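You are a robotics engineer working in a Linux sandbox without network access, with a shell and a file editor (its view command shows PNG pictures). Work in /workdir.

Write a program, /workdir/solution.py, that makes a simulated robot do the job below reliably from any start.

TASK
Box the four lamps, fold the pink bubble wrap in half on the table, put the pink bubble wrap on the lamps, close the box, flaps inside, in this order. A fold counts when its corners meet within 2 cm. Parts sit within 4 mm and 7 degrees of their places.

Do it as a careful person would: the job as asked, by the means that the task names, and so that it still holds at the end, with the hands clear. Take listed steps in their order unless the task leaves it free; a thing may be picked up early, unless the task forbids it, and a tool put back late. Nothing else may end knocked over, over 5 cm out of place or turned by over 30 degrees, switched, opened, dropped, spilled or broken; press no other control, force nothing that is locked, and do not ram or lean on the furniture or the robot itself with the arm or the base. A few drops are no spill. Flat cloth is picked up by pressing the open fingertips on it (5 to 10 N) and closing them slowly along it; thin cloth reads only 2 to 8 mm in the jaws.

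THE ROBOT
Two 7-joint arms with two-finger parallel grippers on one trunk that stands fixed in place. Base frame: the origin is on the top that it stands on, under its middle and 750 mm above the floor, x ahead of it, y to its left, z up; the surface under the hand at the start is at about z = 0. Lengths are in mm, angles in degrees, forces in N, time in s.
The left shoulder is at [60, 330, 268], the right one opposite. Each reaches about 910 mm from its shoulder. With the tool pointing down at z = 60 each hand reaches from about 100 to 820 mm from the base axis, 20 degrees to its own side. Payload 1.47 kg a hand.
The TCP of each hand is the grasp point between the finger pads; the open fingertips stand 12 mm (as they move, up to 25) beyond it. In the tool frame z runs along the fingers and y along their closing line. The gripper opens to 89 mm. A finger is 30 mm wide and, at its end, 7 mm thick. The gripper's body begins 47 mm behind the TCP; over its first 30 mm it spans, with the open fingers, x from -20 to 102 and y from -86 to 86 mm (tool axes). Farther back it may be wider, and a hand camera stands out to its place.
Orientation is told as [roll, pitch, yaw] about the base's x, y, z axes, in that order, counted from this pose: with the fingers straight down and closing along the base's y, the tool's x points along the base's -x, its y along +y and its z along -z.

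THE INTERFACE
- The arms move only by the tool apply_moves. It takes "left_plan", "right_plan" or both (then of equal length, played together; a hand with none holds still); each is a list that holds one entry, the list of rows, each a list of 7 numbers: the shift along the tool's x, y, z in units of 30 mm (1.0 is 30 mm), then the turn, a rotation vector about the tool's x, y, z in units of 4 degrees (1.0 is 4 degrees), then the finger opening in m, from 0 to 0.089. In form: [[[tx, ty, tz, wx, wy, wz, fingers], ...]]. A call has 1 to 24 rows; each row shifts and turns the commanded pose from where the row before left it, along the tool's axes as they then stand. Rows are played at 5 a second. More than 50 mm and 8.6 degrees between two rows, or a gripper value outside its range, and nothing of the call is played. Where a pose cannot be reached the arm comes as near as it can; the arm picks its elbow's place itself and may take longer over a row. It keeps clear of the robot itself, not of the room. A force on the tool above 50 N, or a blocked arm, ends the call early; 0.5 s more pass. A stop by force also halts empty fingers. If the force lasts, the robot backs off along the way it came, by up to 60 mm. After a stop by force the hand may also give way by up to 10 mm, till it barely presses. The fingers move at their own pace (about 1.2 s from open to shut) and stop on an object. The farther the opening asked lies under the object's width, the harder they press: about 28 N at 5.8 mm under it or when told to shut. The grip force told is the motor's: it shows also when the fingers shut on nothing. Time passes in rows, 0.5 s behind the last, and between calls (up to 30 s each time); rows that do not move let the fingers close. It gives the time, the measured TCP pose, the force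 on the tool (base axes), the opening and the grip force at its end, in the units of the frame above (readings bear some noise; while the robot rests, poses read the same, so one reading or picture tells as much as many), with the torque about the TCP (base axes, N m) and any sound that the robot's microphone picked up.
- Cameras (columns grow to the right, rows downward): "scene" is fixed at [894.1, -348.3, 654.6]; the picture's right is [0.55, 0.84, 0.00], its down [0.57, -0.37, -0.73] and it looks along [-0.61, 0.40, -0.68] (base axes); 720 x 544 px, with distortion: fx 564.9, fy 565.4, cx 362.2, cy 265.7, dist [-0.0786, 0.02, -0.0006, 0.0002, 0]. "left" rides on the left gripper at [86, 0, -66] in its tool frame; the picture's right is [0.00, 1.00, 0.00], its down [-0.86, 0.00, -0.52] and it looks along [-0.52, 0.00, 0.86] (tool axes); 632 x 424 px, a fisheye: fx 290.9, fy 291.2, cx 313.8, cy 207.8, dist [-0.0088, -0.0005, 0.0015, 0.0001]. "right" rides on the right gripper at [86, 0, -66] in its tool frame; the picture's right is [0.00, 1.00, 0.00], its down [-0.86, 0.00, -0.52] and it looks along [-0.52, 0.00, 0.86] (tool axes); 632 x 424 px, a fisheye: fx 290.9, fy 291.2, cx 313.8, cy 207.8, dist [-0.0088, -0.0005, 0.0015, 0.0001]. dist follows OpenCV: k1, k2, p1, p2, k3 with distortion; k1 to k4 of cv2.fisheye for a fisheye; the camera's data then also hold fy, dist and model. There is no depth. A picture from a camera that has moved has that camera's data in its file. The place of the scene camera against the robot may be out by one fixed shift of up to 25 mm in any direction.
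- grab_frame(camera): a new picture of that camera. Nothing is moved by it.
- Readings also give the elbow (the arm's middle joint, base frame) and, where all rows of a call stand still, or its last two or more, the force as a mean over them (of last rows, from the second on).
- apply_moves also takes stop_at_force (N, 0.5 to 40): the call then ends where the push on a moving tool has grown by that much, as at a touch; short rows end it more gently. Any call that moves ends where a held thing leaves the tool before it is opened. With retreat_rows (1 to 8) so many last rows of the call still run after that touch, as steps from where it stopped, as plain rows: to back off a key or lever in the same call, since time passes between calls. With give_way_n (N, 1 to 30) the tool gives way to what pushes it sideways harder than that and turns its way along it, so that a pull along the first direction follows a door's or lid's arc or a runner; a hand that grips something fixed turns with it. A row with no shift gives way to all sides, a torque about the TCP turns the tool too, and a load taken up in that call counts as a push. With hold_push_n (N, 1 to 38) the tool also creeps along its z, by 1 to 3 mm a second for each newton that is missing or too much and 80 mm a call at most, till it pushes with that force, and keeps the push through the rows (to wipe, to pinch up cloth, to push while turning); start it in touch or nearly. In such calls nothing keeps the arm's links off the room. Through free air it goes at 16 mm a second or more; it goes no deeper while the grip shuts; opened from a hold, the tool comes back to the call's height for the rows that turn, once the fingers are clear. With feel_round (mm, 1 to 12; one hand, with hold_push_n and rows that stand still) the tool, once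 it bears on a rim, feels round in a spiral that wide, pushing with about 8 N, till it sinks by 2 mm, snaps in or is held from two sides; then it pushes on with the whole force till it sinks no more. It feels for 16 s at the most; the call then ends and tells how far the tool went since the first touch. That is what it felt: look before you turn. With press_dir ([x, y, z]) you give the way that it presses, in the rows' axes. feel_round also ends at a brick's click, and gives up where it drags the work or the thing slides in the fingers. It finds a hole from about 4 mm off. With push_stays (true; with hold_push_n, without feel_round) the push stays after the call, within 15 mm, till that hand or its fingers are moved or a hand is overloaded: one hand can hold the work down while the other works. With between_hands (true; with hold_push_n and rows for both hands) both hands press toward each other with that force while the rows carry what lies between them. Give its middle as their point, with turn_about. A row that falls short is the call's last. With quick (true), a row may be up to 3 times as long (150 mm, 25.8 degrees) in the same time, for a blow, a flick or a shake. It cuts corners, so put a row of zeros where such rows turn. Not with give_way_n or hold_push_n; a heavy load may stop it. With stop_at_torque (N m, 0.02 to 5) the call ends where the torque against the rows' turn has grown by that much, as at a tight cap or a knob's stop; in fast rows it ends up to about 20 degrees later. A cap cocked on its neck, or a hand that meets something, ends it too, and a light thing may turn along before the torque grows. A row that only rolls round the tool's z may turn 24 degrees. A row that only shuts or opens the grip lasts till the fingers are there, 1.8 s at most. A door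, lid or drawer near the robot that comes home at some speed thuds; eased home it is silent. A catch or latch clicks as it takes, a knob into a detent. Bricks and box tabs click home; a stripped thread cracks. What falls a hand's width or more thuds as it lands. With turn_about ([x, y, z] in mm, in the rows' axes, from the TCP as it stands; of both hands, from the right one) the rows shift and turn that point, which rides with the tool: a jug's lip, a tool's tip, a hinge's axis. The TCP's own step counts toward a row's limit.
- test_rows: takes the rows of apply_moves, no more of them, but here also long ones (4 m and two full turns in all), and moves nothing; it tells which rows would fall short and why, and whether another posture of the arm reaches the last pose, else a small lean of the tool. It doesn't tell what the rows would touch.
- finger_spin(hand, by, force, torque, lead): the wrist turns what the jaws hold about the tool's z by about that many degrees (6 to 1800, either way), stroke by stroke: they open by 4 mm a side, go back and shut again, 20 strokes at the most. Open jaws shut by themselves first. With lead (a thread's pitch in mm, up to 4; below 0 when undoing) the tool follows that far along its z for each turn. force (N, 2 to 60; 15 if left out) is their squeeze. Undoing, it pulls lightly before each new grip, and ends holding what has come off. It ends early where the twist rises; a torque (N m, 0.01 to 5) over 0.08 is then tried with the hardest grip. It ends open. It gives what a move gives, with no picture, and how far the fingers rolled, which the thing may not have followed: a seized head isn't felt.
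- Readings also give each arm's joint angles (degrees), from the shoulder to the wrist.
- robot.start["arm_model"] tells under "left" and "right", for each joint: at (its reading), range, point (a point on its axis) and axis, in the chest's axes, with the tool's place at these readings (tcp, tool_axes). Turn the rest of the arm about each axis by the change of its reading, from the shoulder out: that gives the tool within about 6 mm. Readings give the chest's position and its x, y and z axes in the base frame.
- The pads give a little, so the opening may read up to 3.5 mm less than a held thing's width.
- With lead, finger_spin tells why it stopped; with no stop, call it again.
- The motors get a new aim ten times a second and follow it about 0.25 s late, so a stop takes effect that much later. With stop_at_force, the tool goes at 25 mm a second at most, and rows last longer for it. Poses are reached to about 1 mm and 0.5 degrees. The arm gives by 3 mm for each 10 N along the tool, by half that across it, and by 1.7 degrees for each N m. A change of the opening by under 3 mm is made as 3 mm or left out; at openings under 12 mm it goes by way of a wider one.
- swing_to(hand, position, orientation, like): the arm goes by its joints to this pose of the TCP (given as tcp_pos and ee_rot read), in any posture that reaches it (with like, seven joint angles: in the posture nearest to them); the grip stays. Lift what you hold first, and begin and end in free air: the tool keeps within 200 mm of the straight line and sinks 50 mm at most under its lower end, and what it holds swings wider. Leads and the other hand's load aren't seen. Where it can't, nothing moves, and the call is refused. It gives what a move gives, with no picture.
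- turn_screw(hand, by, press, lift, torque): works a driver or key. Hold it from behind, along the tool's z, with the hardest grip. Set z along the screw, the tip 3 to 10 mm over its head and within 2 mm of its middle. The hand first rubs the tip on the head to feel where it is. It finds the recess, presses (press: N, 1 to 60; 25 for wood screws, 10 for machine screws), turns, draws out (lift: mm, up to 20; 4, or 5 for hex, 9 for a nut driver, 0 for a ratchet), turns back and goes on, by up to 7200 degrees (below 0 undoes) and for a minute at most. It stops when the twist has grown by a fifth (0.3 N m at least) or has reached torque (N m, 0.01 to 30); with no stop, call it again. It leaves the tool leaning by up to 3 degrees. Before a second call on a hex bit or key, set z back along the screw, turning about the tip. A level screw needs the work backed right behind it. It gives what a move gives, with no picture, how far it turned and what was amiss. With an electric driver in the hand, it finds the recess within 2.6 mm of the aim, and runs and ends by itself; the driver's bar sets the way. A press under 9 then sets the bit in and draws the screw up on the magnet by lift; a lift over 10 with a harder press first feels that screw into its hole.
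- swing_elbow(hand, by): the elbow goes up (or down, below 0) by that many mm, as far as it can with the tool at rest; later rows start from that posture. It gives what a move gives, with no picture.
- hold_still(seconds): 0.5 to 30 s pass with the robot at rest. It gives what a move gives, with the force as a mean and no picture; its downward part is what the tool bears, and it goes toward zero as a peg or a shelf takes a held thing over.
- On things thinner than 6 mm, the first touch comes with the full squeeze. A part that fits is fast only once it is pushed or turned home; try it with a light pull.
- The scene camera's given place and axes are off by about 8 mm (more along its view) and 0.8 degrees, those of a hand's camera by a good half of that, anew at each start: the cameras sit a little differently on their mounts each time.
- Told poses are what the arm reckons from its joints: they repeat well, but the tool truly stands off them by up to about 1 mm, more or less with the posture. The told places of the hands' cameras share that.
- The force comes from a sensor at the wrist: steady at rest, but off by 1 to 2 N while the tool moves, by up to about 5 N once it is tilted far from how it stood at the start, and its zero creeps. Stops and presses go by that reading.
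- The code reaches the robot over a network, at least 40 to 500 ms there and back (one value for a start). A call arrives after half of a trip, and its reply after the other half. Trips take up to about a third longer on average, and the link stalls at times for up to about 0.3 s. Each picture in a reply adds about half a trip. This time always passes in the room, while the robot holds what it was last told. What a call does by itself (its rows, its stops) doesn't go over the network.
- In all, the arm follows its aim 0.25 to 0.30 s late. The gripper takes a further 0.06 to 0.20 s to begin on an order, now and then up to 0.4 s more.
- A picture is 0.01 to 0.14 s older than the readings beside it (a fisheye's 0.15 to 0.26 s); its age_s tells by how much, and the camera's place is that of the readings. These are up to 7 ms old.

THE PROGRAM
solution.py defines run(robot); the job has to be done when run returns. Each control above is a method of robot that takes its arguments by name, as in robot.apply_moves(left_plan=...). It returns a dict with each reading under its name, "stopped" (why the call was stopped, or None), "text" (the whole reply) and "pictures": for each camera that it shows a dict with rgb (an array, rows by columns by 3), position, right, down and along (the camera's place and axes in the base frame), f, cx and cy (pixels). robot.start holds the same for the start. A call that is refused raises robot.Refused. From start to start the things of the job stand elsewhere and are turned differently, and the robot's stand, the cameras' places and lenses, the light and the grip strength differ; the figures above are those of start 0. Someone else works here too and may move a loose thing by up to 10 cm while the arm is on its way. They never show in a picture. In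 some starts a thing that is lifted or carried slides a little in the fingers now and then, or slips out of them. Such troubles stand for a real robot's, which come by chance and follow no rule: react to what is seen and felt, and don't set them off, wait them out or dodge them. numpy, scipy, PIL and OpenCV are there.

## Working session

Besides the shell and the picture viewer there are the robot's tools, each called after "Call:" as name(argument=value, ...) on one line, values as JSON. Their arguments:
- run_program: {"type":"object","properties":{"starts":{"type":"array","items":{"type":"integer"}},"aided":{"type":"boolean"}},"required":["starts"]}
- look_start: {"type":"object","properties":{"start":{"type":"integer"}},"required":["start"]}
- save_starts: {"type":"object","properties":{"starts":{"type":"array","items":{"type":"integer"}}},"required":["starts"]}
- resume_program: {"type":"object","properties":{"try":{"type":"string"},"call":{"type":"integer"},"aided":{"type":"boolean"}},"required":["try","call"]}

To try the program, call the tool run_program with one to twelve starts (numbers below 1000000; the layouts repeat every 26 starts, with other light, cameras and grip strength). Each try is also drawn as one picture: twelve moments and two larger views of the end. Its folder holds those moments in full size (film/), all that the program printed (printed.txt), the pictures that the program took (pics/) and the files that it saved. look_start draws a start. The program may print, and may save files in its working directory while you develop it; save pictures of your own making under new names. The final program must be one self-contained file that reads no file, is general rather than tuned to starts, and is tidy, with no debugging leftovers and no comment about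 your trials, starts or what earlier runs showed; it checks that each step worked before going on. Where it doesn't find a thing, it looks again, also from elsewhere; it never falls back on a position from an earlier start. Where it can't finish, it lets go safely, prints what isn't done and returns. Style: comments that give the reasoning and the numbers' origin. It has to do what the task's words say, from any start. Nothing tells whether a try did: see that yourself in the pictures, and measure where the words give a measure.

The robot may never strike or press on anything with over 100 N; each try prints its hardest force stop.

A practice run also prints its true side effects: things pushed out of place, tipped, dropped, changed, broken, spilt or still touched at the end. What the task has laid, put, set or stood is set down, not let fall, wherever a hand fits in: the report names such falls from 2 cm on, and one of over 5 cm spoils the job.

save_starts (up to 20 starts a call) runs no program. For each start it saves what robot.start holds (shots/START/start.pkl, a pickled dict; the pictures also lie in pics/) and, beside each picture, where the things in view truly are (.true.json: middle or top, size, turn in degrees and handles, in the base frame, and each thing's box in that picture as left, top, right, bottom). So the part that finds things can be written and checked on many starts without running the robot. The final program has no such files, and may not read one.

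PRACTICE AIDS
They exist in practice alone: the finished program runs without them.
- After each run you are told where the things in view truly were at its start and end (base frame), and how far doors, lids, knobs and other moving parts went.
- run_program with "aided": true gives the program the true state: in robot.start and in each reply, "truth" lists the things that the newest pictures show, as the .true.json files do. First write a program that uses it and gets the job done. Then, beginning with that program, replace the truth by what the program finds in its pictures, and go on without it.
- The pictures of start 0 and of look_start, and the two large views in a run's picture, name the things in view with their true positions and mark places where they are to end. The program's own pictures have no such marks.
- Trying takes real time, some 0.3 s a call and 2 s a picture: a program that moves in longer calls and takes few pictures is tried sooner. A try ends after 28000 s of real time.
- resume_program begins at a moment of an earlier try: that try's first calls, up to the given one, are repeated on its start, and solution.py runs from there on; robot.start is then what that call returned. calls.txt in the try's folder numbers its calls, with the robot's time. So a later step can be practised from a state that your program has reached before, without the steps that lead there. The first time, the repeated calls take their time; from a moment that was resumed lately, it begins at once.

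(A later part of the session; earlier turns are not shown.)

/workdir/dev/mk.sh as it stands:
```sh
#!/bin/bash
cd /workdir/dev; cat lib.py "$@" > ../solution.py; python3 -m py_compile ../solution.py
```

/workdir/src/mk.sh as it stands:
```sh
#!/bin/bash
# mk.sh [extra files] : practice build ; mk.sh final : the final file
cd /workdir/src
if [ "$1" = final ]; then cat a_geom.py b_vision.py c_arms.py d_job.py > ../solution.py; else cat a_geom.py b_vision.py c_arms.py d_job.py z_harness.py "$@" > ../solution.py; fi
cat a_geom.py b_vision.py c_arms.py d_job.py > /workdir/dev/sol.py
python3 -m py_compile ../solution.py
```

```bash
cd /workdir/runs; tail -n 20 047_*/out.txt
```

```text
==> 047_start1/out.txt <==
first s 2 | held dx -19 dy  -4 rot  -4 gap 21 yaw   0 | free dx -16 dy -12 rot   0 gap 20 yaw   0 [  1.1 182.1 135.9]
  even dx -14 dy   7 rot   3 gap 17 yaw  -1 | dx -14 dy   7 rot   3 gap 17 yaw  -1 [  0.2 182.6 130.4]
  dyaw -13 du 0 out 0.0 | held dx -12 dy  -5 rot   8 gap 16 yaw   9 | free dx -17 dy   4 rot   6 gap 19 yaw   8 [  8.9 184.  128.9]
  dyaw -13 du 0 out 0.0 | held dx -13 dy  -6 rot  11 gap 18 yaw   9 | free dx -20 dy   6 rot   8 gap 23 yaw   9 [  9.3 175.8 127.5]
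  dyaw -26 du 0 out 0.35 | held dx -16 dy  -2 rot   9 gap 18 yaw  17 | free dx -28 dy   4 rot  -1 gap 29 yaw  18 [ 18.3 176.  126. ]
  dyaw 0 du -20 out 0.7 | held dx -29 dy  -0 rot   0 gap 31 yaw   6 | free dx -21 dy   8 rot  13 gap 27 yaw   6 [  6.8 172.7 126.9]
  dyaw 0 du 0 out 0.7 | held dx -17 dy   0 rot  16 gap 20 yaw   4 | free dx -23 dy   9 rot  12 gap 28 yaw   5 [  5.  175.4 126. ]

==> 047_start10/out.txt <==
first s 0 | held dx -12 dy  -2 rot   3 gap 14 yaw   0 | free dx -16 dy   8 rot   0 gap 19 yaw  -0 [  0.1 183.3 132.5]
  dyaw 0 du -20 out 0.0 | held dx -39 dy   1 rot -27 gap 42 yaw   1 | free dx -27 dy  10 rot  -8 gap 30 yaw   1 [  1.5 174.  131.2]
  dyaw -26 du 0 out 0.0 | held dx -24 dy  -3 rot  -7 gap 25 yaw  23 | free dx -28 dy  11 rot  -2 gap 30 yaw  23 [ 23.4 175.6 130.8]
  dyaw 0 du -20 out 0.0 | held dx -38 dy  -2 rot -12 gap 40 yaw   3 | free dx -30 dy   7 rot   0 gap 31 yaw   3 [  3.1 193.3 128.8]
  dyaw -26 du 0 out 0.35 | held dx -30 dy  -2 rot  -2 gap 30 yaw  21 | free dx -30 dy   9 rot   4 gap 33 yaw  21 [ 21.9 193.9 129.3]
  dyaw -13 du 0 out 0.7 | held dx -28 dy   0 rot   6 gap 29 yaw   8 | free dx -28 dy   8 rot  10 gap 32 yaw   8 [  8.7 176.4 127.7]

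==> 047_start14/out.txt <==
first s 0 | held dx -15 dy  -1 rot  -1 gap 16 yaw   0 | free dx -12 dy -12 rot   4 gap 18 yaw  -0 [  1.5 179.2 135.6]
  even dx -10 dy  -2 rot   8 gap 12 yaw  -1 | dx  -9 dy   7 rot  11 gap 17 yaw  -1 [ -0.7 178.8 131.5]
  dyaw -26 du -20 out 0.35 | held dx -12 dy  -6 rot   5 gap 15 yaw  19 | free dx -21 dy  -5 rot   0 gap 21 yaw  19 [ 18.8 183.3 133.7]
  dyaw 0 du 20 out 0.0 | held dx  -7 dy  -4 rot  18 gap 16 yaw  -1 | free dx -17 dy   1 rot   8 gap 18 yaw  -1 [  1.  173.2 130. ]
  dyaw -13 du 20 out 0.35 | held dx  -4 dy  -1 rot  20 gap 13 yaw   2 | free dx -14 dy   3 rot  10 gap 16 yaw   2 [  3.5 183.3 128.9]
  dyaw -26 du 20 out 0.0 | held dx  -3 dy  -0 rot  19 gap 12 yaw  16 | free dx  -8 dy   4 rot  17 gap 16 yaw  16 [ 18.1 178.7 129.8]
  dyaw -26 du 0 out 0.35 | held dx  -7 dy   0 rot  15 gap 13 yaw  18 | free dx  -8 dy   5 rot  19 gap 18 yaw  18 [ 19.8 176.8 130.2]

==> 047_start15/out.txt <==
first s 2 | held dx -20 dy  -5 rot  -7 gap 22 yaw   0 | free dx -17 dy -12 rot  -3 gap 21 yaw   0 [  0.1 182.4 137.4]
  even dx -15 dy  -5 rot   1 gap 16 yaw  -0 | dx -14 dy   3 rot   3 gap 16 yaw  -0 [  0.3 181.9 130.5]
  dyaw -13 du 0 out 0.35 | held dx -11 dy  -8 rot   7 gap 17 yaw   9 | free dx -15 dy  -4 rot   5 gap 17 yaw   8 [ 10.4 181.3 132.3]
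  dyaw -26 du 0 out 0.35 | held dx -13 dy  -9 rot   4 gap 17 yaw  22 | free dx -16 dy  -7 rot   4 gap 18 yaw  22 [ 23.6 181.  132.1]
  dyaw 0 du 0 out 0.7 | held dx -11 dy  -9 rot  10 gap 19 yaw   3 | free dx -13 dy  -8 rot   9 gap 18 yaw   3 [  6.4 181.2 132.7]
  dyaw -26 du 20 out 0.35 | held dx -14 dy  -7 rot   5 gap 17 yaw  17 | free dx -19 dy  -4 rot   2 gap 20 yaw  17 [ 18.2 185.4 130. ]
  dyaw 0 du 0 out 0.35 | held dx -14 dy  -8 rot  12 gap 20 yaw   4 | free dx -17 dy   2 rot   9 gap 18 yaw   4 [  5.6 185.7 126.2]

==> 047_start16/out.txt <==
first s 0 | held dx -16 dy  -4 rot  -2 gap 17 yaw  -2 | free dx -11 dy   8 rot   9 gap 18 yaw  -3 [ -1.8 181.3 130.6]
  dyaw -26 du -20 out 0.0 | held dx -11 dy -10 rot   7 gap 18 yaw  17 | free dx -12 dy   3 rot  14 gap 17 yaw  17 [ 19.9 178.7 129.5]
  dyaw -26 du 0 out 0.35 | held dx  -9 dy  -7 rot  12 gap 16 yaw  21 | free dx -20 dy   3 rot   4 gap 22 yaw  21 [ 21.7 184.5 128.4]
  dyaw -26 du 0 out 0.7 | held dx  -9 dy  -6 rot  13 gap 16 yaw  22 | free dx -20 dy  -1 rot   3 gap 21 yaw  23 [ 24.4 185.1 128.2]
  dyaw 0 du 20 out 0.35 | held dx  -8 dy  -7 rot  19 gap 18 yaw  -1 | free dx -14 dy   1 rot  15 gap 17 yaw  -1 [  3.  184.  127.4]
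  dyaw 0 du 0 out 0.35 | held dx  -4 dy  -7 rot  26 gap 21 yaw  -4 | free dx -13 dy   2 rot  19 gap 18 yaw  -4 [  0.3 182.9 127.6]

==> 047_start20/out.txt <==
first s 0 | held dx -13 dy  -6 rot   1 gap 16 yaw  -0 | free dx -13 dy -13 rot   2 gap 19 yaw  -1 [  0.3 179.4 138.6]
  even dx -12 dy  -5 rot   4 gap 14 yaw  -2 | dx -10 dy   3 rot   6 gap 13 yaw  -2 [ -0.9 179.  130.8]
  dyaw 0 du -20 out 0.0 | held dx -20 dy  -8 rot  -2 gap 22 yaw   3 | free dx -17 dy   2 rot   5 gap 19 yaw   3 [  4.6 183.2 129.5]
  dyaw -26 du 0 out 0.7 | held dx -13 dy  -6 rot   5 gap 17 yaw  22 | free dx -17 dy  -2 rot   5 gap 18 yaw  21 [ 23.4 182.5 130.5]
  dyaw -26 du -20 out 0.0 | held dx -11 dy  -9 rot  11 gap 18 yaw  22 | free dx -21 dy  -4 rot   3 gap 22 yaw  22 [ 23.4 184.3 131. ]
  dyaw -13 du 0 out 0.7 | held dx  -5 dy  -8 rot  21 gap 19 yaw  10 | free dx -11 dy  -3 rot  16 gap 15 yaw  10 [ 14.5 179.7 129.9]
  dyaw -13 du 0 out 0.7 | held dx  -7 dy  -7 rot  20 gap 19 yaw   7 | free dx -12 dy  -3 rot  18 gap 17 yaw   6 [ 11.4 181.  129.1]

==> 047_start8/out.txt <==

==> 047_start9/out.txt <==
first s 2 | held dx -16 dy  -4 rot  -2 gap 18 yaw  -1 | free dx -19 dy -13 rot  -5 gap 24 yaw  -1 [ -1.6 183.1 137.7]
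  even dx -16 dy  -4 rot   1 gap 17 yaw  -3 | dx -14 dy   5 rot   3 gap 16 yaw  -3 [ -2.5 181.5 130.8]
  dyaw 0 du 0 out 0.0 | held dx  -6 dy  -4 rot  16 gap 14 yaw  -1 | free dx -12 dy   5 rot  11 gap 17 yaw  -2 [ -0.6 182.1 128.6]
  dyaw -26 du 0 out 0.0 | held dx -11 dy  -4 rot  10 gap 15 yaw  20 | free dx -15 dy   3 rot  11 gap 18 yaw  20 [ 22.  182.2 127.5]
  dyaw 0 du 0 out 0.0 | held dx -10 dy  -3 rot  15 gap 15 yaw   4 | free dx -17 dy   8 rot  12 gap 23 yaw   4 [  4.9 185.2 127.7]
  dyaw 0 du 0 out 0.0 | held dx  -8 dy  -0 rot  23 gap 15 yaw   2 | free dx -17 dy  11 rot  15 gap 25 yaw   1 [  1.7 186.  127.8]
  dyaw -26 du 20 out 0.35 | held dx -13 dy   4 rot  19 gap 20 yaw  14 | free dx -21 dy  12 rot  10 gap 28 yaw  14 [ 14.8 178.3 127.9]
```

```bash
cd /workdir; ls; cat mk.sh; wc -l src/*.py x/*.py; cat src/a_geom.py; cat src/c_arms.py
```

```text
__pycache__
dev
mk.sh
pics
runs
shots
solution.py
src
start0
x
#!/bin/bash
/workdir/src/mk.sh "$@"
  117 src/a_geom.py
  404 src/b_vision.py
  170 src/c_arms.py
  583 src/d_job.py
   28 src/r_state.py
   22 src/res.py
   87 src/z_harness.py
   16 x/e1.py
   57 x/e2.py
   58 x/e3.py
 1542 total
"""Pack four wrapped lamps and a folded sheet of bubble wrap into a mailer box, and close it.

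Everything is found with the two hand cameras: a coarse search by colour on a flat chart of the
table, then a fit of the thing's known outline to the edges in the picture. Every step begins
with a look and ends with a check, so a step that went wrong can simply be begun again.
Lengths are in mm, angles in degrees, forces in N.
"""
from collections import namedtuple

import cv2
import numpy as np
from scipy.optimize import least_squares
from scipy.spatial.transform import Rotation

UP = np.array([0., 0., 1.])
FINGERS_DOWN = np.diag([-1., 1., -1.])  # the tool's axes at roll = pitch = yaw = 0
SHOULDER = {'left': np.array([60., 330., 0.]), 'right': np.array([60., -330., 0.])}
OTHER = {'left': 'right', 'right': 'left'}
CAMERA_IN_TOOL = np.array([86., 0., -66.])
OPEN = 89


class Setback(Exception):
    """A step did not work out."""


# ---------------------------------------------------------------- geometry

def sind(angle):
    return np.sin(np.radians(angle))


def cosd(angle):
    return np.cos(np.radians(angle))


def norm(vector):
    return float(np.linalg.norm(vector))


def unit(vector):
    return np.asarray(vector, float) / norm(vector)


def level(angle):
    """The level unit vector with this heading."""
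    return np.array([cosd(angle), sind(angle), 0.])


def heading(vector):
    return float(np.degrees(np.arctan2(vector[1], vector[0])))


def wrapped(angle, period=360):
    return (angle + period / 2) % period - period / 2


def at_height(point, z):
    return np.array([point[0], point[1], z], float)


def apart(a, b):
    """Distance along the table."""
    return norm(np.subtract(a[:2], b[:2]))


def turn(axis, angle):
    return Rotation.from_rotvec(unit(axis) * np.radians(angle)).as_matrix()


def pointing_down(yaw):
    """Fingers down; the camera is then on the side opposite to the heading `yaw`."""
    return turn(UP, yaw) @ FINGERS_DOWN


def leaning(yaw, toward, angle):
    """As pointing_down, with the wrist leant over toward a level direction."""
    return turn(np.cross(UP, toward), angle) @ pointing_down(yaw)


def yaw_and_lean(axes):
    """Undoes leaning(): the yaw, and the lean as a rotation vector."""
    axis = np.cross(-UP, axes[:, 2])
    lean = axis / max(norm(axis), 1e-9) * np.arctan2(norm(axis), -axes[2, 2])
    return heading(-Rotation.from_rotvec(-lean).apply(axes[:, 0])), lean


def azimuth(hand, point, axes=FINGERS_DOWN):
    """Heading from the shoulder to the wrist, which the arm model puts 247 mm behind the TCP."""
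    return heading(point - axes[:, 2] * 247 - SHOULDER[hand])


def easy_yaw(hand, point, yaw):
    """Of two opposite yaws the one with the camera outward, which keeps the last joint in mid range."""
    return yaw if abs(wrapped(yaw - azimuth(hand, point))) >= 90 else yaw + 180


def tip(opening):
    """How far the fingertips stand beyond the TCP: on their 55 mm links, 12 open and 25 shut."""
    return np.sqrt(55 ** 2 - (opening / 2 - 8.9) ** 2) - 30


class Frame:
    """Level axes of a thing on the table, from the (x, y, yaw) that begins its parameters."""

    def __init__(self, pose):
        self.centre, self.yaw = at_height(pose, 0), pose[2]
        self.u, self.v = level(self.yaw), level(self.yaw + 90)

    def at(self, u, v, z):
        u, v, z = (np.asarray(k, float)[..., None] for k in (u, v, z))
        return self.centre + u * self.u + v * self.v + z * UP

    def local(self, point):
        return (point - self.centre) @ self.u, (point - self.centre) @ self.v


# ---------------------------------------------------------------- moving

# A waypoint. What is None stays as it was; `rows` is the least number of rows (0.2 s each).
To = namedtuple('To', 'place axes opening rows', defaults=(None, None, None, 1))


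class Arms:
    """Turns waypoints in the base frame into the robot's rows, and keeps the latest readings."""
    # Beside the work, out of the other hand's way and of its pictures.
    PARKED = {'left': np.array([250., 590., 320.]), 'right': np.array([330., -480., 300.])}
    # A swing may sink 50 mm; from here the fingertips still clear the bin (130), the highest thing.
    SWING_HEIGHT = 210

    def __init__(self, robot):
        self.robot, self.reading = robot, robot.start
        self.models, self.chest = robot.start['arm_model'], np.array(robot.start['chest position'], float)
        self.cameras = {hand: Camera() for hand in SHOULDER}
        self.place, self.axes = {}, {}  # as last commanded
        self.opening = {hand: OPEN for hand in SHOULDER}
        for hand in SHOULDER:
            self._adopt(hand)

    def tcp(self, hand):
        return np.array(self.reading[hand + '_tcp_pos'], float)

    def tool_axes(self, hand):
        return Rotation.from_euler('xyz', self.reading[hand + '_ee_rot'], degrees=True).as_matrix() @ FINGERS_DOWN

    def width(self, hand):
        return self.reading[hand + '_grip_width']

    def squeeze(self, hand):
        return self.reading[hand + '_grasp_force']

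    def _adopt(self, hand):
        self.place[hand], self.axes[hand] = self.tcp(hand), self.tool_axes(hand)

    def _call(self, control, **arguments):
        try:
            reply = getattr(self.robot, control)(**arguments)
        except self.robot.Refused as refusal:
            raise Setback(f'{control} was refused: {refusal}') from None
        if 'left_tcp_pos' in reply:
            self.reading = reply
        return reply

    def wait(self, seconds):
        self._call('hold_still', seconds=seconds)

    def look(self, hand):
        """A picture lags its readings by up to 0.26 s, so the hand rests first."""
        self.wait(.5)
        picture = self._call('grab_frame', camera=hand)['pictures'][hand]
        return View(self.cameras[hand], picture, self.tcp(hand), self.tool_axes(hand), self.width(hand))

    def poses(self, hand, way, step=45, turn_step=8):
        """One (place, axes, opening) a row. The yaw goes the way round that the last joint allows."""
        place, axes, opening = self.place[hand], self.axes[hand], self.opening[hand]
        yaw, lean = yaw_and_lean(axes)
        last_joint = self.reading[hand + '_joint angles'][6]
        wound = azimuth(hand, place, axes) + 180 + (last_joint if hand == 'left' else -last_joint)
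        yaw = wound + wrapped(yaw - wound)
        poses = []
        for to in way:
            new_place = place if to.place is None else np.asarray(to.place, float)
            new_opening = opening if to.opening is None else to.opening
            new_yaw, new_lean = yaw, lean
            if to.axes is not None:
                new_yaw, new_lean = yaw_and_lean(to.axes)
                facing = azimuth(hand, new_place, to.axes)
                new_yaw = facing + (new_yaw - facing) % 360
            angle = abs(new_yaw - yaw) + np.degrees(norm(new_lean - lean))
            count = max(to.rows, int(np.ceil(max(norm(new_place - place) / step, angle / turn_step) - 1e-6)))
            for k in np.arange(1, count + 1) / count:
                tilt = Rotation.from_rotvec(lean + (new_lean - lean) * k).as_matrix()
                poses.append((place + (new_place - place) * k, tilt @ pointing_down(yaw + (new_yaw - yaw) * k),
                              opening + (new_opening - opening) * k))
            place, opening, yaw, lean = new_place, new_opening, new_yaw, new_lean
        return poses

    def _rows(self, hand, poses):
        place, axes, rows = self.place[hand], self.axes[hand], []
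        for new_place, new_axes, opening in poses:
            spin = Rotation.from_matrix(axes.T @ new_axes).as_rotvec(degrees=True)
            row = *(axes.T @ (new_place - place) / 30), *(spin / 4), np.clip(opening, 0, OPEN) / 1000
            rows.append([float(number) for number in row])
            place, axes = new_place, new_axes
        return rows

    def play(self, plans, **options):
        """Plays equally long lists of poses, one for each hand. True if an asked-for touch ended it."""
        for first in range(0, len(next(iter(plans.values()))), 24):
            parts = {hand: poses[first:first + 24] for hand, poses in plans.items()}
            rows = {hand + '_plan': [self._rows(hand, poses)] for hand, poses in parts.items()}
            stopped = self._call('apply_moves', **rows, **options)['stopped']
            short = False
            for hand, poses in parts.items():
                self.place[hand], self.axes[hand], self.opening[hand] = poses[-1]
                missed = norm(self.tcp(hand) - self.place[hand]) > 12
                if stopped or missed or 'hold_push_n' in options:
                    self._adopt(hand)
                short |= missed and 'hold_push_n' not in options
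            if stopped and 'as was asked' in stopped:
                return True
            if stopped or short:
                raise Setback(stopped or 'a hand fell short of its aim')
        return False

    def go(self, hand, *way, step=45, turn_step=8, **options):
        return self.play({hand: self.poses(hand, way, step, turn_step)}, **options)

    def grip(self, hand, opening):
        self.go(hand, To(opening=opening))

    def shift(self, hand, by, **options):
        return self.go(hand, To(self.place[hand] + by), **options)

    def rise(self, hand, z):
        if self.place[hand][2] < z - 1:
            self.go(hand, To(at_height(self.place[hand], z)))

    def _posture(self, hand, place, axes):
        """Joint angles for a pose with the elbow straight up (third joint at 0), far from all limits."""
        model = self.models[hand]

        def error(free):
            spin, shift = np.eye(3), np.zeros(3)
            for rest, point, axis, angle in zip(model['at'], model['point'], model['axis'], np.insert(free, 2, 0)):
                joint = turn(axis, angle - rest)
                spin, shift = spin @ joint, shift + spin @ (point - joint @ point)
            twist = Rotation.from_matrix(spin @ np.transpose(model['tool_axes']) @ axes.T).as_rotvec()
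            return np.r_[spin @ model['tcp'] + shift + self.chest - place, 200 * twist]

        sign, facing = (1 if hand == 'right' else -1), azimuth(hand, place, axes)
        low, high = np.delete(model['range'], 2, 0).T
        seed = [sign * facing, 0, 115, 0, 65, sign * (180 - (yaw_and_lean(axes)[0] - facing) % 360)]
        best = least_squares(error, np.clip(seed, low + 1, high - 1), bounds=(low, high), max_nfev=60)
        return np.insert(best.x, 2, 0)

    def swing(self, hand, place, axes):
        """To a pose in free air by the joints, which also undoes any drift of the elbow."""
        self.rise(hand, self.SWING_HEIGHT)
        place = np.asarray(place, float)
        angles = Rotation.from_matrix(axes @ FINGERS_DOWN).as_euler('xyz', degrees=True)
        reply = self._call('swing_to', hand=hand, position=place.tolist(), orientation=angles.tolist(),
                           like=self._posture(hand, place, axes).tolist())
        self.place[hand], self.axes[hand] = place, axes
        if reply['stopped'] or norm(self.tcp(hand) - place) > 12:
            self._adopt(hand)
            raise Setback(reply['stopped'] or 'a swing fell short of its aim')

    def park(self, hand):
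        spot = self.PARKED[hand]
        if norm(self.place[hand] - spot) > 5:
            self.swing(hand, spot, pointing_down(azimuth(hand, spot) + 180))

    def view(self, hand, target, distance, bearing=None, tilt=0):
        """Looks at a point along a bearing (if none: back toward the shoulder), `tilt` off the vertical.

        The camera looks 31 degrees off the fingers. Leaning the hand by 21 of them puts the
        target a little above the picture's middle, clear of the fingers.
        """
        if bearing is None:
            bearing = heading(SHOULDER[hand] - target)
        axes = leaning(bearing, -level(bearing), tilt - 21)
        sight = level(bearing) * sind(tilt) - UP * cosd(tilt)
        self.swing(hand, target - sight * distance - axes @ CAMERA_IN_TOOL, axes)
        return self.look(hand)
```

```bash
cd /workdir; cat src/b_vision.py
```

```text
# ---------------------------------------------------------------- pictures

def chroma(rgb):
    """(log red/green, log blue/green): shade leaves it alone and a colour cast only shifts it."""
    logs = np.log(np.maximum(rgb, 0) + 2.)
    return np.stack([logs[..., 0] - logs[..., 1], logs[..., 2] - logs[..., 1]], -1)


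def nearness(tint, wanted, radius):
    return np.clip(1.5 - np.linalg.norm(tint - wanted, axis=-1) / radius, 0, 1)


class Camera:
    """What is learnt about a hand camera in this run: its colour cast and how it sits on its mount.

    The colours are chromas measured in hand-camera pictures, counted from the table's wood or
    from the box's pale inside. Each colour test gives 0 (no) to 1 (yes).
    """
    PALE_FROM_WOOD = np.array([-.21, .355])

    def __init__(self):
        self.mount = np.zeros(6)  # shift (mm) and turn (degrees) from the told place, in its own axes
        self.calibrated = False
        self.wood = np.array([.2, -.47])
        self.pale = self.wood + self.PALE_FROM_WOOD

    def balance(self, view):
        """Takes the commonest woody colour in a wide view of the table for the wood."""
        tints = chroma(cv2.blur(view.rgb, (5, 5)))[20:250:3, 120:510:3].reshape(-1, 2)
        for radius in (.25, .15, .1, .1):
            near = tints[np.linalg.norm(tints - self.wood, axis=1) < radius]
            if len(near):
                self.wood = np.median(near, 0)
        self.pale = self.wood + self.PALE_FROM_WOOD

    def pink(self, rgb):
        return nearness(chroma(rgb) - self.wood, (.28, .56), .25)

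    def blue(self, rgb):
        """The bin's rim. The added grey mutes its shaded outer wall, which is blue only in patches."""
        return np.clip(((chroma(rgb + 12) - self.wood) @ (-1, 1) - 1) / .3, 0, 1)

    def card(self, rgb):
        return nearness(chroma(rgb), self.pale, .17)

    def outer_card(self, rgb):
        return nearness(chroma(rgb) - self.wood, (-.15, .08), .1)

    def film(self, rgb):
        """The lamps' clear wrapping, as against the wood."""
        return nearness(chroma(rgb) - self.wood, (-.235, .46), .2)

    def film_in_box(self, rgb):
        """The same as against the card, than which it is only 0.11 bluer."""
        tint = chroma(rgb) - self.pale
        bluer = tint @ (-.3, 1) / .11
        return np.clip(2 * bluer - .5, 0, 1) * (bluer < 2.5) * (np.abs(tint[..., 0] + .03) < .14)


class View:
    """One picture of a hand camera, with the pose of the hand that took it."""

    def __init__(self, camera, picture, tcp, axes, opening):
        self.camera, self.picture = camera, picture
        self.rgb = picture['rgb'].astype(np.float32)
        self.smooth = cv2.GaussianBlur(self.rgb, (0, 0), 1.)
        self.told_place = np.array(picture['position'], float)
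        self.told_axes = Rotation.from_matrix(np.column_stack([picture[k] for k in ('right', 'down', 'along')]))
        # What can be used: the lens's circle (60 degrees round its axis), less the gripper.
        self.free = np.zeros(self.rgb.shape[:2], np.uint8)
        cv2.circle(self.free, (int(picture['cx']), int(picture['cy'])), int(1.04 * picture['f']), 1, -1)
        self.free[:2] = self.free[-50:] = 0
        gap, end = opening / 2, tip(opening)
        blade = [(gap - 2, end + 1), (gap + 11, end + 1), (gap + 19, end - 30), (gap - 2, end - 45)]
        links = [(gap + 3, end - 30), (gap + 26, end - 30), (95, -47), (gap + 3, -50)]
        for side in (-1, 1):
            for part in (blade, links):
                self.hide(tcp + np.array([(x, side * y, z) for x in (-16, 16) for y, z in part]) @ axes.T)

    @property
    def place(self):
        return self.told_place + self.told_axes.apply(self.camera.mount[:3])

    def project(self, points):
        """Pixels of points in the base frame, by OpenCV's fisheye model."""
        axes = (self.told_axes * Rotation.from_rotvec(np.radians(self.camera.mount[3:]))).as_matrix()
        x, y, z = np.moveaxis((points - self.place) @ axes, -1, 0)
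        radius = np.hypot(x, y) + 1e-9
        angle = np.arctan2(radius, z)
        lens = self.picture
        scale = angle * np.polyval([*lens['dist'][::-1], 1], np.minimum(angle, 1.5) ** 2) / radius
        return np.stack([lens['cx'] + lens['f'] * scale * x, lens['cy'] + lens['fy'] * scale * y], -1)

    def hide(self, corners):
        """Leaves out what lies behind a convex body."""
        cv2.fillConvexPoly(self.free, cv2.convexHull(self.project(corners).astype(np.int32)), 0)

    @staticmethod
    def sample(image, pixels):
        """The image at any array of pixels; cv2.remap wants them as a picture of limited size."""
        flat = pixels.reshape(-1, 2).astype(np.float32)
        rows = np.pad(flat, ((0, -len(flat) % 1024), (0, 0))).reshape(-1, 1024, 2)
        values = cv2.remap(image, rows, None, cv2.INTER_LINEAR).reshape(-1, *image.shape[2:])
        return values[:len(flat)].reshape(*pixels.shape[:-1], *image.shape[2:])

    def chart(self, points, colour):
        """For each point +1 if it shows in this colour, -1 if in another, 0 if it is hidden."""
        pixels = self.project(points)
        score = colour(self.camera, self.sample(self.smooth, pixels))
        return ((2 * score - 1) * (self.sample(self.free, pixels) > 0)).astype(np.float32)

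    def share(self, points, colour):
        """Which part of the points that can be seen shows in this colour."""
        chart = self.chart(points, colour)
        return (chart > 0).sum() / max(1, (chart != 0).sum())

    def edges(self, outline, colour, reach):
        """Looks across an outline, up to `reach` pixels either way, for where the colour ends."""
        points, along, outward = outline
        pixels = self.project(points)
        tangent = self.project(points + along) - pixels
        tangent /= np.linalg.norm(tangent, axis=1, keepdims=True) + 1e-9
        normal = tangent[:, ::-1] * (-1, 1)
        normal *= np.sign(((self.project(points + outward) - pixels) * normal).sum(1, keepdims=True))
        steps = np.arange(-reach - 4, reach + 4.1, .5)
        lines = pixels[:, None] + normal[:, None] * steps[None, :, None]
        profile = np.mean([self.sample(self.rgb, lines + tangent[:, None] * k) for k in (-1.5, -.5, .5, 1.5)], 0)
        free = self.sample(self.free, lines) > 0
        # The best step in the colour's score, over 3.5 pixels on either side, the nearer the better.
        sums = np.pad(np.cumsum(colour(self.camera, profile), 1), ((0, 0), (1, 0)))
        i, row = np.arange(8, len(steps) - 8), np.arange(len(points))
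        drop = (sums[:, i - 1] - sums[:, i - 8] - sums[:, i + 9] + sums[:, i + 2]) / 7
        drop *= free[:, i - 8] & free[:, i] & free[:, i + 8]
        best = np.argmax(drop - .2 * np.abs(steps[i]) / reach, 1)
        found, index = drop[row, best] > .45, i[best]
        # The score is not linear in the pixel values, so the edge itself is put where the raw
        # colours are mixed half and half.
        for _ in range(2):
            index = np.clip(index, 8, len(steps) - 9)
            window = profile[row[:, None], index[:, None] + np.arange(-8, 9)]
            inner, outer = window[:, :4].mean(1, keepdims=True), window[:, -4:].mean(1, keepdims=True)
            mix = ((window[:, 4:13] - outer) * (inner - outer)).sum(2) / (((inner - outer) ** 2).sum(2) + 1)
            offset = steps[index] + (np.clip(mix, -.2, 1.2).sum(1) - 4.5) / 2
            index = np.round((offset - steps[0]) * 2).astype(int)
        visible = free[:, len(steps) // 2 - 8] & free[:, len(steps) // 2 + 8]
        return Edges(found, visible, pixels + normal * offset[:, None], normal)


Edges = namedtuple('Edges', 'found visible pixels normal')


# ---------------------------------------------------------------- shapes
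# A shape has parameters that begin with (x, y, yaw), with `spread`, how far each may stray from
# a guess; an outline for the fine fit; and a template, at one height, for the coarse search.
# The sizes were measured by fitting these outlines to calibrated pictures.

def trace(*lines):
    """Points, directions and outward directions along lines given as (from, to, outward, count)."""
    points, along, outward = [], [], []
    for start, end, out, count in lines:
        points.append(start + (end - start) * ((np.arange(count) + .5) / count)[:, None])
        along += [unit(end - start)] * count
        outward += [out] * count
    return np.vstack(points), np.array(along), np.array(outward)


def rectangle(u, v, half_u, half_v, rim):
    """Template: +1 inside, -1 in a rim round it."""
    return 2. * ((abs(u) < half_u) & (abs(v) < half_v)) - ((abs(u) < half_u + rim) & (abs(v) < half_v + rim))


class Box(Frame):
    """The mailer box, 200 x 182 x 60: u runs along the lid's hinge, v from the front wall to it.

    Parameters: x, y, yaw and the angles of the lid, the -u flap and the +u flap (0 is shut).
    """
    colour, height, period, span = Camera.card, 60, 360, 320
    rest, spread, slack = (182, 180, 152), (20, 20, 5, 4, 4, 4), 1.5
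    INSIDE = 98  # from the middle to the inner face of a side wall

    def on_lid(self, angle, u, r):
        """The point r from the hinge; the tuck's crease is at r = 176."""
        return self.at(u, 91 - r * cosd(angle), 62 + r * sind(angle))

    def on_flap(self, side, angle, v, r):
        return self.at(side * (100 - r * cosd(angle)), v, 58 + r * sind(angle))

    def hide_in(self, view):
        """Takes the open box out of a view: a lamp's film can hardly be told from its pale card."""
        view.hide(self.at(*np.meshgrid((-103, 103), (-94, 94), (0, 62))).reshape(-1, 3))
        view.hide(self.at(*np.meshgrid((-103, 103), (91, 280), (52, 85))).reshape(-1, 3))
        for side, reach, z in ((-1, 179, 58), (1, 170, 95)):
            view.hide(np.array([self.at(side * u, v, h) for u, h in ((100, 58), (reach, z)) for v in (-85, 90)]))

    def covers(self, point, margin):
        return bool(self.footprint(*self.local(point), margin))

    @staticmethod
    def footprint(u, v, margin):
        body_and_lid = (abs(u) < 100 + margin) & (v > -91 - margin) & (v < 275 + margin)
        return body_and_lid | (u > -176 - margin) & (u < 167 + margin) & (abs(v - 3) < 85 + margin)

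    @classmethod
    def template(cls, u, v):
        """The inside counts for nothing, since it may be filled."""
        return 2. * cls.footprint(u, v, 0) - cls.footprint(u, v, 25) - ((abs(u) < 95) & (abs(v) < 86))

    @classmethod
    def outline(cls, pose, eye):
        box = cls(pose)
        lines = [(box.at(-95, -91, 60), box.at(95, -91, 60), -box.v, 20)]
        for side, angle in ((-1, pose[4]), (1, pose[5])):
            lines.append((box.on_lid(pose[3], side * 99.7, 8), box.on_lid(pose[3], side * 99.7, 170), side * box.u, 16))
            if angle > 90:
                # A flap that is folded out: its ends, its free edge and the sides of its slot.
                for v0, r0, v1, r1, out, count in (
                        (-82, 8, -82, 72, -box.v, 10), (87.2, 12, 87.2, 72, box.v, 10),
                        (-77, 76, 82, 76, side * box.u, 16),
                        (-35, 42.8, 42, 42.8, side * box.u, 8), (-35, 53.9, 42, 53.9, -side * box.u, 8)):
                    lines.append((box.on_flap(side, angle, v0, r0), box.on_flap(side, angle, v1, r1), out, count))
        return trace(*lines)


class Bin(Frame):
    """The blue bin's rim: 395 along u, 261 along v, 128 high."""
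    colour, height, period, span = Camera.blue, 128, 180, 260
    rest, spread, slack = (), (20, 20, 5), 3

    def clearance(self, point):
        """How far a point on the box's side of the bin is from the rim."""
        return abs(self.local(point)[1]) - 130

    @staticmethod
    def template(u, v):
        return rectangle(u, v, 197, 130, 25) - ((abs(u) < 170) & (abs(v) < 105))

    @classmethod
    def outline(cls, pose, eye):
        rim = cls(pose)
        return trace(*[(rim.at(-150, s * 130.5, 128), rim.at(150, s * 130.5, 128), s * rim.v, 16) for s in (-1, 1)],
                     *[(rim.at(s * 197.5, -85, 128), rim.at(s * 197.5, 85, 128), s * rim.u, 16) for s in (-1, 1)])


class FlatWrap(Frame):
    """The pink sheet lying open: 165 along u, 310 along v."""
    colour, height, period, span = Camera.pink, 3, 180, 200
    rest, spread, slack = (), (30, 30, 10), 1.5

    @staticmethod
    def template(u, v):
        return rectangle(u, v, 82, 155, 20)

    @classmethod
    def outline(cls, pose, eye):
        sheet = cls(pose)
        return trace(*[(sheet.at(s * 82.3, -148, 3), sheet.at(s * 82.3, 148, 3), s * sheet.u, 30) for s in (-1, 1)],
                     *[(sheet.at(-76, s * 154.8, 3), sheet.at(76, s * 154.8, 3), s * sheet.v, 18) for s in (-1, 1)])


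class FoldedWrap(Frame):
    """The sheet folded in half: the free edges lie at -v, and at +v the fold stands as a 45 mm loop.

    Parameters: the middle of the fold, the yaw, the width near the free edges and the length.
    """
    colour, height, period, span = Camera.pink, 15, 180, 200
    rest, spread, slack = (175, 136), (30, 30, 10, 15, 20), 5

    @staticmethod
    def template(u, v):
        return rectangle(u, v + 68, 87, 69, 20)

    @classmethod
    def outline(cls, pose, eye):
        """The fold is wavy, so only its middle is used, where the fingers will take it."""
        sheet, half, end = cls(pose), pose[3] / 2, -pose[4]
        return trace((sheet.at(-20, 0, 26), sheet.at(20, 0, 26), sheet.v, 10),
                     (sheet.at(-70, end, 5), sheet.at(70, end, 5), -sheet.v, 12),
                     *[(sheet.at(s * half, end + 22, 6), sheet.at(s * half, end + 66, 14), s * sheet.u, 12) for s in (-1, 1)])


class Lamp(Frame):
    """A wrapped lamp, lying along u: an oval bar 42 high that tapers to an edge at each end.

    Parameters: x, y, yaw, length and width as they show, and the height of its axis.
    """
    colour, height, period, span = Camera.film, 22, 180, 110
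    rest, spread, slack = (152, 41, 20), (20, 20, 10, 20, 10, .01), 4
    BULGE = 5.6  # the jaws meet the highest bubbles, which stand this much beyond the mean outline

    @staticmethod
    def template(u, v):
        return rectangle(u, v, 70, 20, 14) * (abs(u) < 70)

    @classmethod
    def outline(cls, pose, eye):
        lamp, lines = cls(pose), []
        half, wide, z = pose[3] / 2, pose[4] / 2, pose[5]
        for side in (-1, 1):
            # Where the line of sight grazes the oval.
            out = unit(np.cross(lamp.u, lamp.at(0, side * wide, z) - eye))
            out *= np.sign(out @ lamp.v * side)
            v, rise = np.array([wide ** 2 * (out @ lamp.v), 18 ** 2 * out[2]]) / np.hypot(wide * (out @ lamp.v), 18 * out[2])
            lines.append((lamp.at(18 - half, v, z + rise), lamp.at(half - 18, v, z + rise), out, 16))
            lines.append((lamp.at(side * half, -wide / 2, z + 2), lamp.at(side * half, wide / 2, z + 2), side * lamp.u, 7))
        return trace(*lines)


# ---------------------------------------------------------------- finding things

def fit(shape, views, guess, reaches=(14, 6, 4)):
    """Fits a shape to the edges in some views of one camera, and its mount too while that is unknown.

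    Gives the parameters and their support: the part of the visible outline that met an edge.
    That is taken apart for the edges along u and along v, since either kind alone lets it slide.
    """
    camera, size = views[0].camera, len(guess)
    prior, spread = np.array(guess, float), np.array(shape.spread, float)
    if not camera.calibrated:
        # A hand camera is told to be off by about 4 mm and 0.5 degrees.
        camera.mount = np.zeros(6)
        prior, spread = np.r_[prior, camera.mount], np.r_[spread, 4, 4, 4, .5, .5, .5]
    now = prior

    def misses(values):
        if not camera.calibrated:
            camera.mount = values[size:]
        return np.concatenate([
            ((view.project(shape.outline(values, view.place)[0]) - seen.pixels) * seen.normal).sum(1)
            for view, seen in zip(views, edges)])

    for reach in reaches:
        edges = [view.edges(shape.outline(now, view.place), shape.colour, reach) for view in views]
        found = np.concatenate([seen.found for seen in edges])
        for step in range(5):
            # Gauss-Newton, with weights that shut out false edges more and more.
            miss = misses(now)
            slope = np.stack([(misses(now + nudge) - miss) / .05 for nudge in np.eye(len(now)) * .05], 1)
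            weight = found / (1 + (miss / max(.6 * shape.slack, reach / 2 ** step)) ** 2) ** 2
            now = now - np.linalg.solve(slope.T @ (slope * weight[:, None]) + np.diag(spread ** -2),
                                        slope.T @ (weight * miss) + (now - prior) / spread ** 2)
    met = found & (np.abs(misses(now)) < shape.slack)
    visible = np.concatenate([seen.visible for seen in edges])
    along_u = np.tile(np.abs(shape.outline(now, views[0].place)[1] @ level(now[2])) > .7, len(views))
    support = min((met & visible & kind).sum() / max(8, (visible & kind).sum()) for kind in (along_u, ~along_u))
    return now[:size], support


def candidates(shape, view, count, apart_by=40):
    """The best places for a shape's template on a chart of the table, at 4 mm and 4 degrees."""
    grid = np.stack([*np.meshgrid(np.arange(60., 800, 4), np.arange(-860., 640, 4), indexing='ij'),
                     np.full((185, 375), float(shape.height))], -1)
    chart = view.chart(grid, shape.colour)
    x, y = np.meshgrid(*[np.arange(-(shape.span // 4), shape.span // 4 + 1) * 4.] * 2, indexing='ij')
    best, best_yaw = np.full(chart.shape, -1.), np.zeros(chart.shape)
    for yaw in np.arange(-shape.period / 2, shape.period / 2, 4):
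        kernel = shape.template(x * cosd(yaw) + y * sind(yaw), y * cosd(yaw) - x * sind(yaw))
        kernel = kernel / np.where(kernel > 0, kernel[kernel > 0].sum(), -kernel[kernel < 0].sum()) / 2
        score = cv2.filter2D(chart, -1, kernel.astype(np.float32), borderType=cv2.BORDER_CONSTANT)
        best_yaw[score > best] = yaw
        best = np.maximum(best, score)
    for _ in range(count):
        peak = np.unravel_index(best.argmax(), best.shape)
        if best[peak] < .3:
            return
        yield np.array([*grid[peak][:2], best_yaw[peak], *shape.rest])
        best[np.linalg.norm(grid - grid[peak], axis=-1) < apart_by] = -1


def locate(shape, view, guess=None):
    """The shape's parameters, or None: where it was last seen if it is still there, else anywhere."""
    if guess is not None:
        pose, support = fit(shape, [view], guess)
        if support > .45:
            return pose
    fits = [fit(shape, [view], pose) for pose in candidates(shape, view, 4)]
    pose, support = max(fits, key=lambda result: result[1], default=(None, 0))
    return pose if support > .45 else None


def find_lamps(view):
    """Every clear bar of a lamp's size (they show 131 to 168 long and 34 to 47 wide) on the table."""
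    lamps = []
    fits = [fit(Lamp, [view], guess, reaches=(24, 14, 6)) for guess in candidates(Lamp, view, 12, apart_by=30)]
    for pose, support in sorted(fits, key=lambda result: -result[1]):
        if support > .6 and 115 < pose[3] < 182 and 27 < pose[4] < 54 and all(apart(pose, p) > 30 for p in lamps):
            lamps.append(pose)
    return lamps


def learn_card(view, pose):
    """Takes the card's colour from the open lid, where the picture shows it."""
    u, r = np.meshgrid(np.arange(-80, 81, 10), np.arange(15, 120, 10))
    points = Box(pose).on_lid(pose[3], u, r)
    pixels = view.project(points[view.chart(points, Camera.card) > 0])
    if len(pixels) > 30:
        view.camera.pale = np.median(chroma(view.sample(view.smooth, pixels)), 0)


def lamp_columns(view, box):
    """For each mm across the box's inside, how much of its middle 100 mm along v is lamp."""
    u, v = np.meshgrid(np.arange(-Box.INSIDE, Box.INSIDE + 1), np.arange(-50, 51, 2))
    return (view.chart(box.at(u, v, 28), Camera.film_in_box) > 0).mean(0)
```

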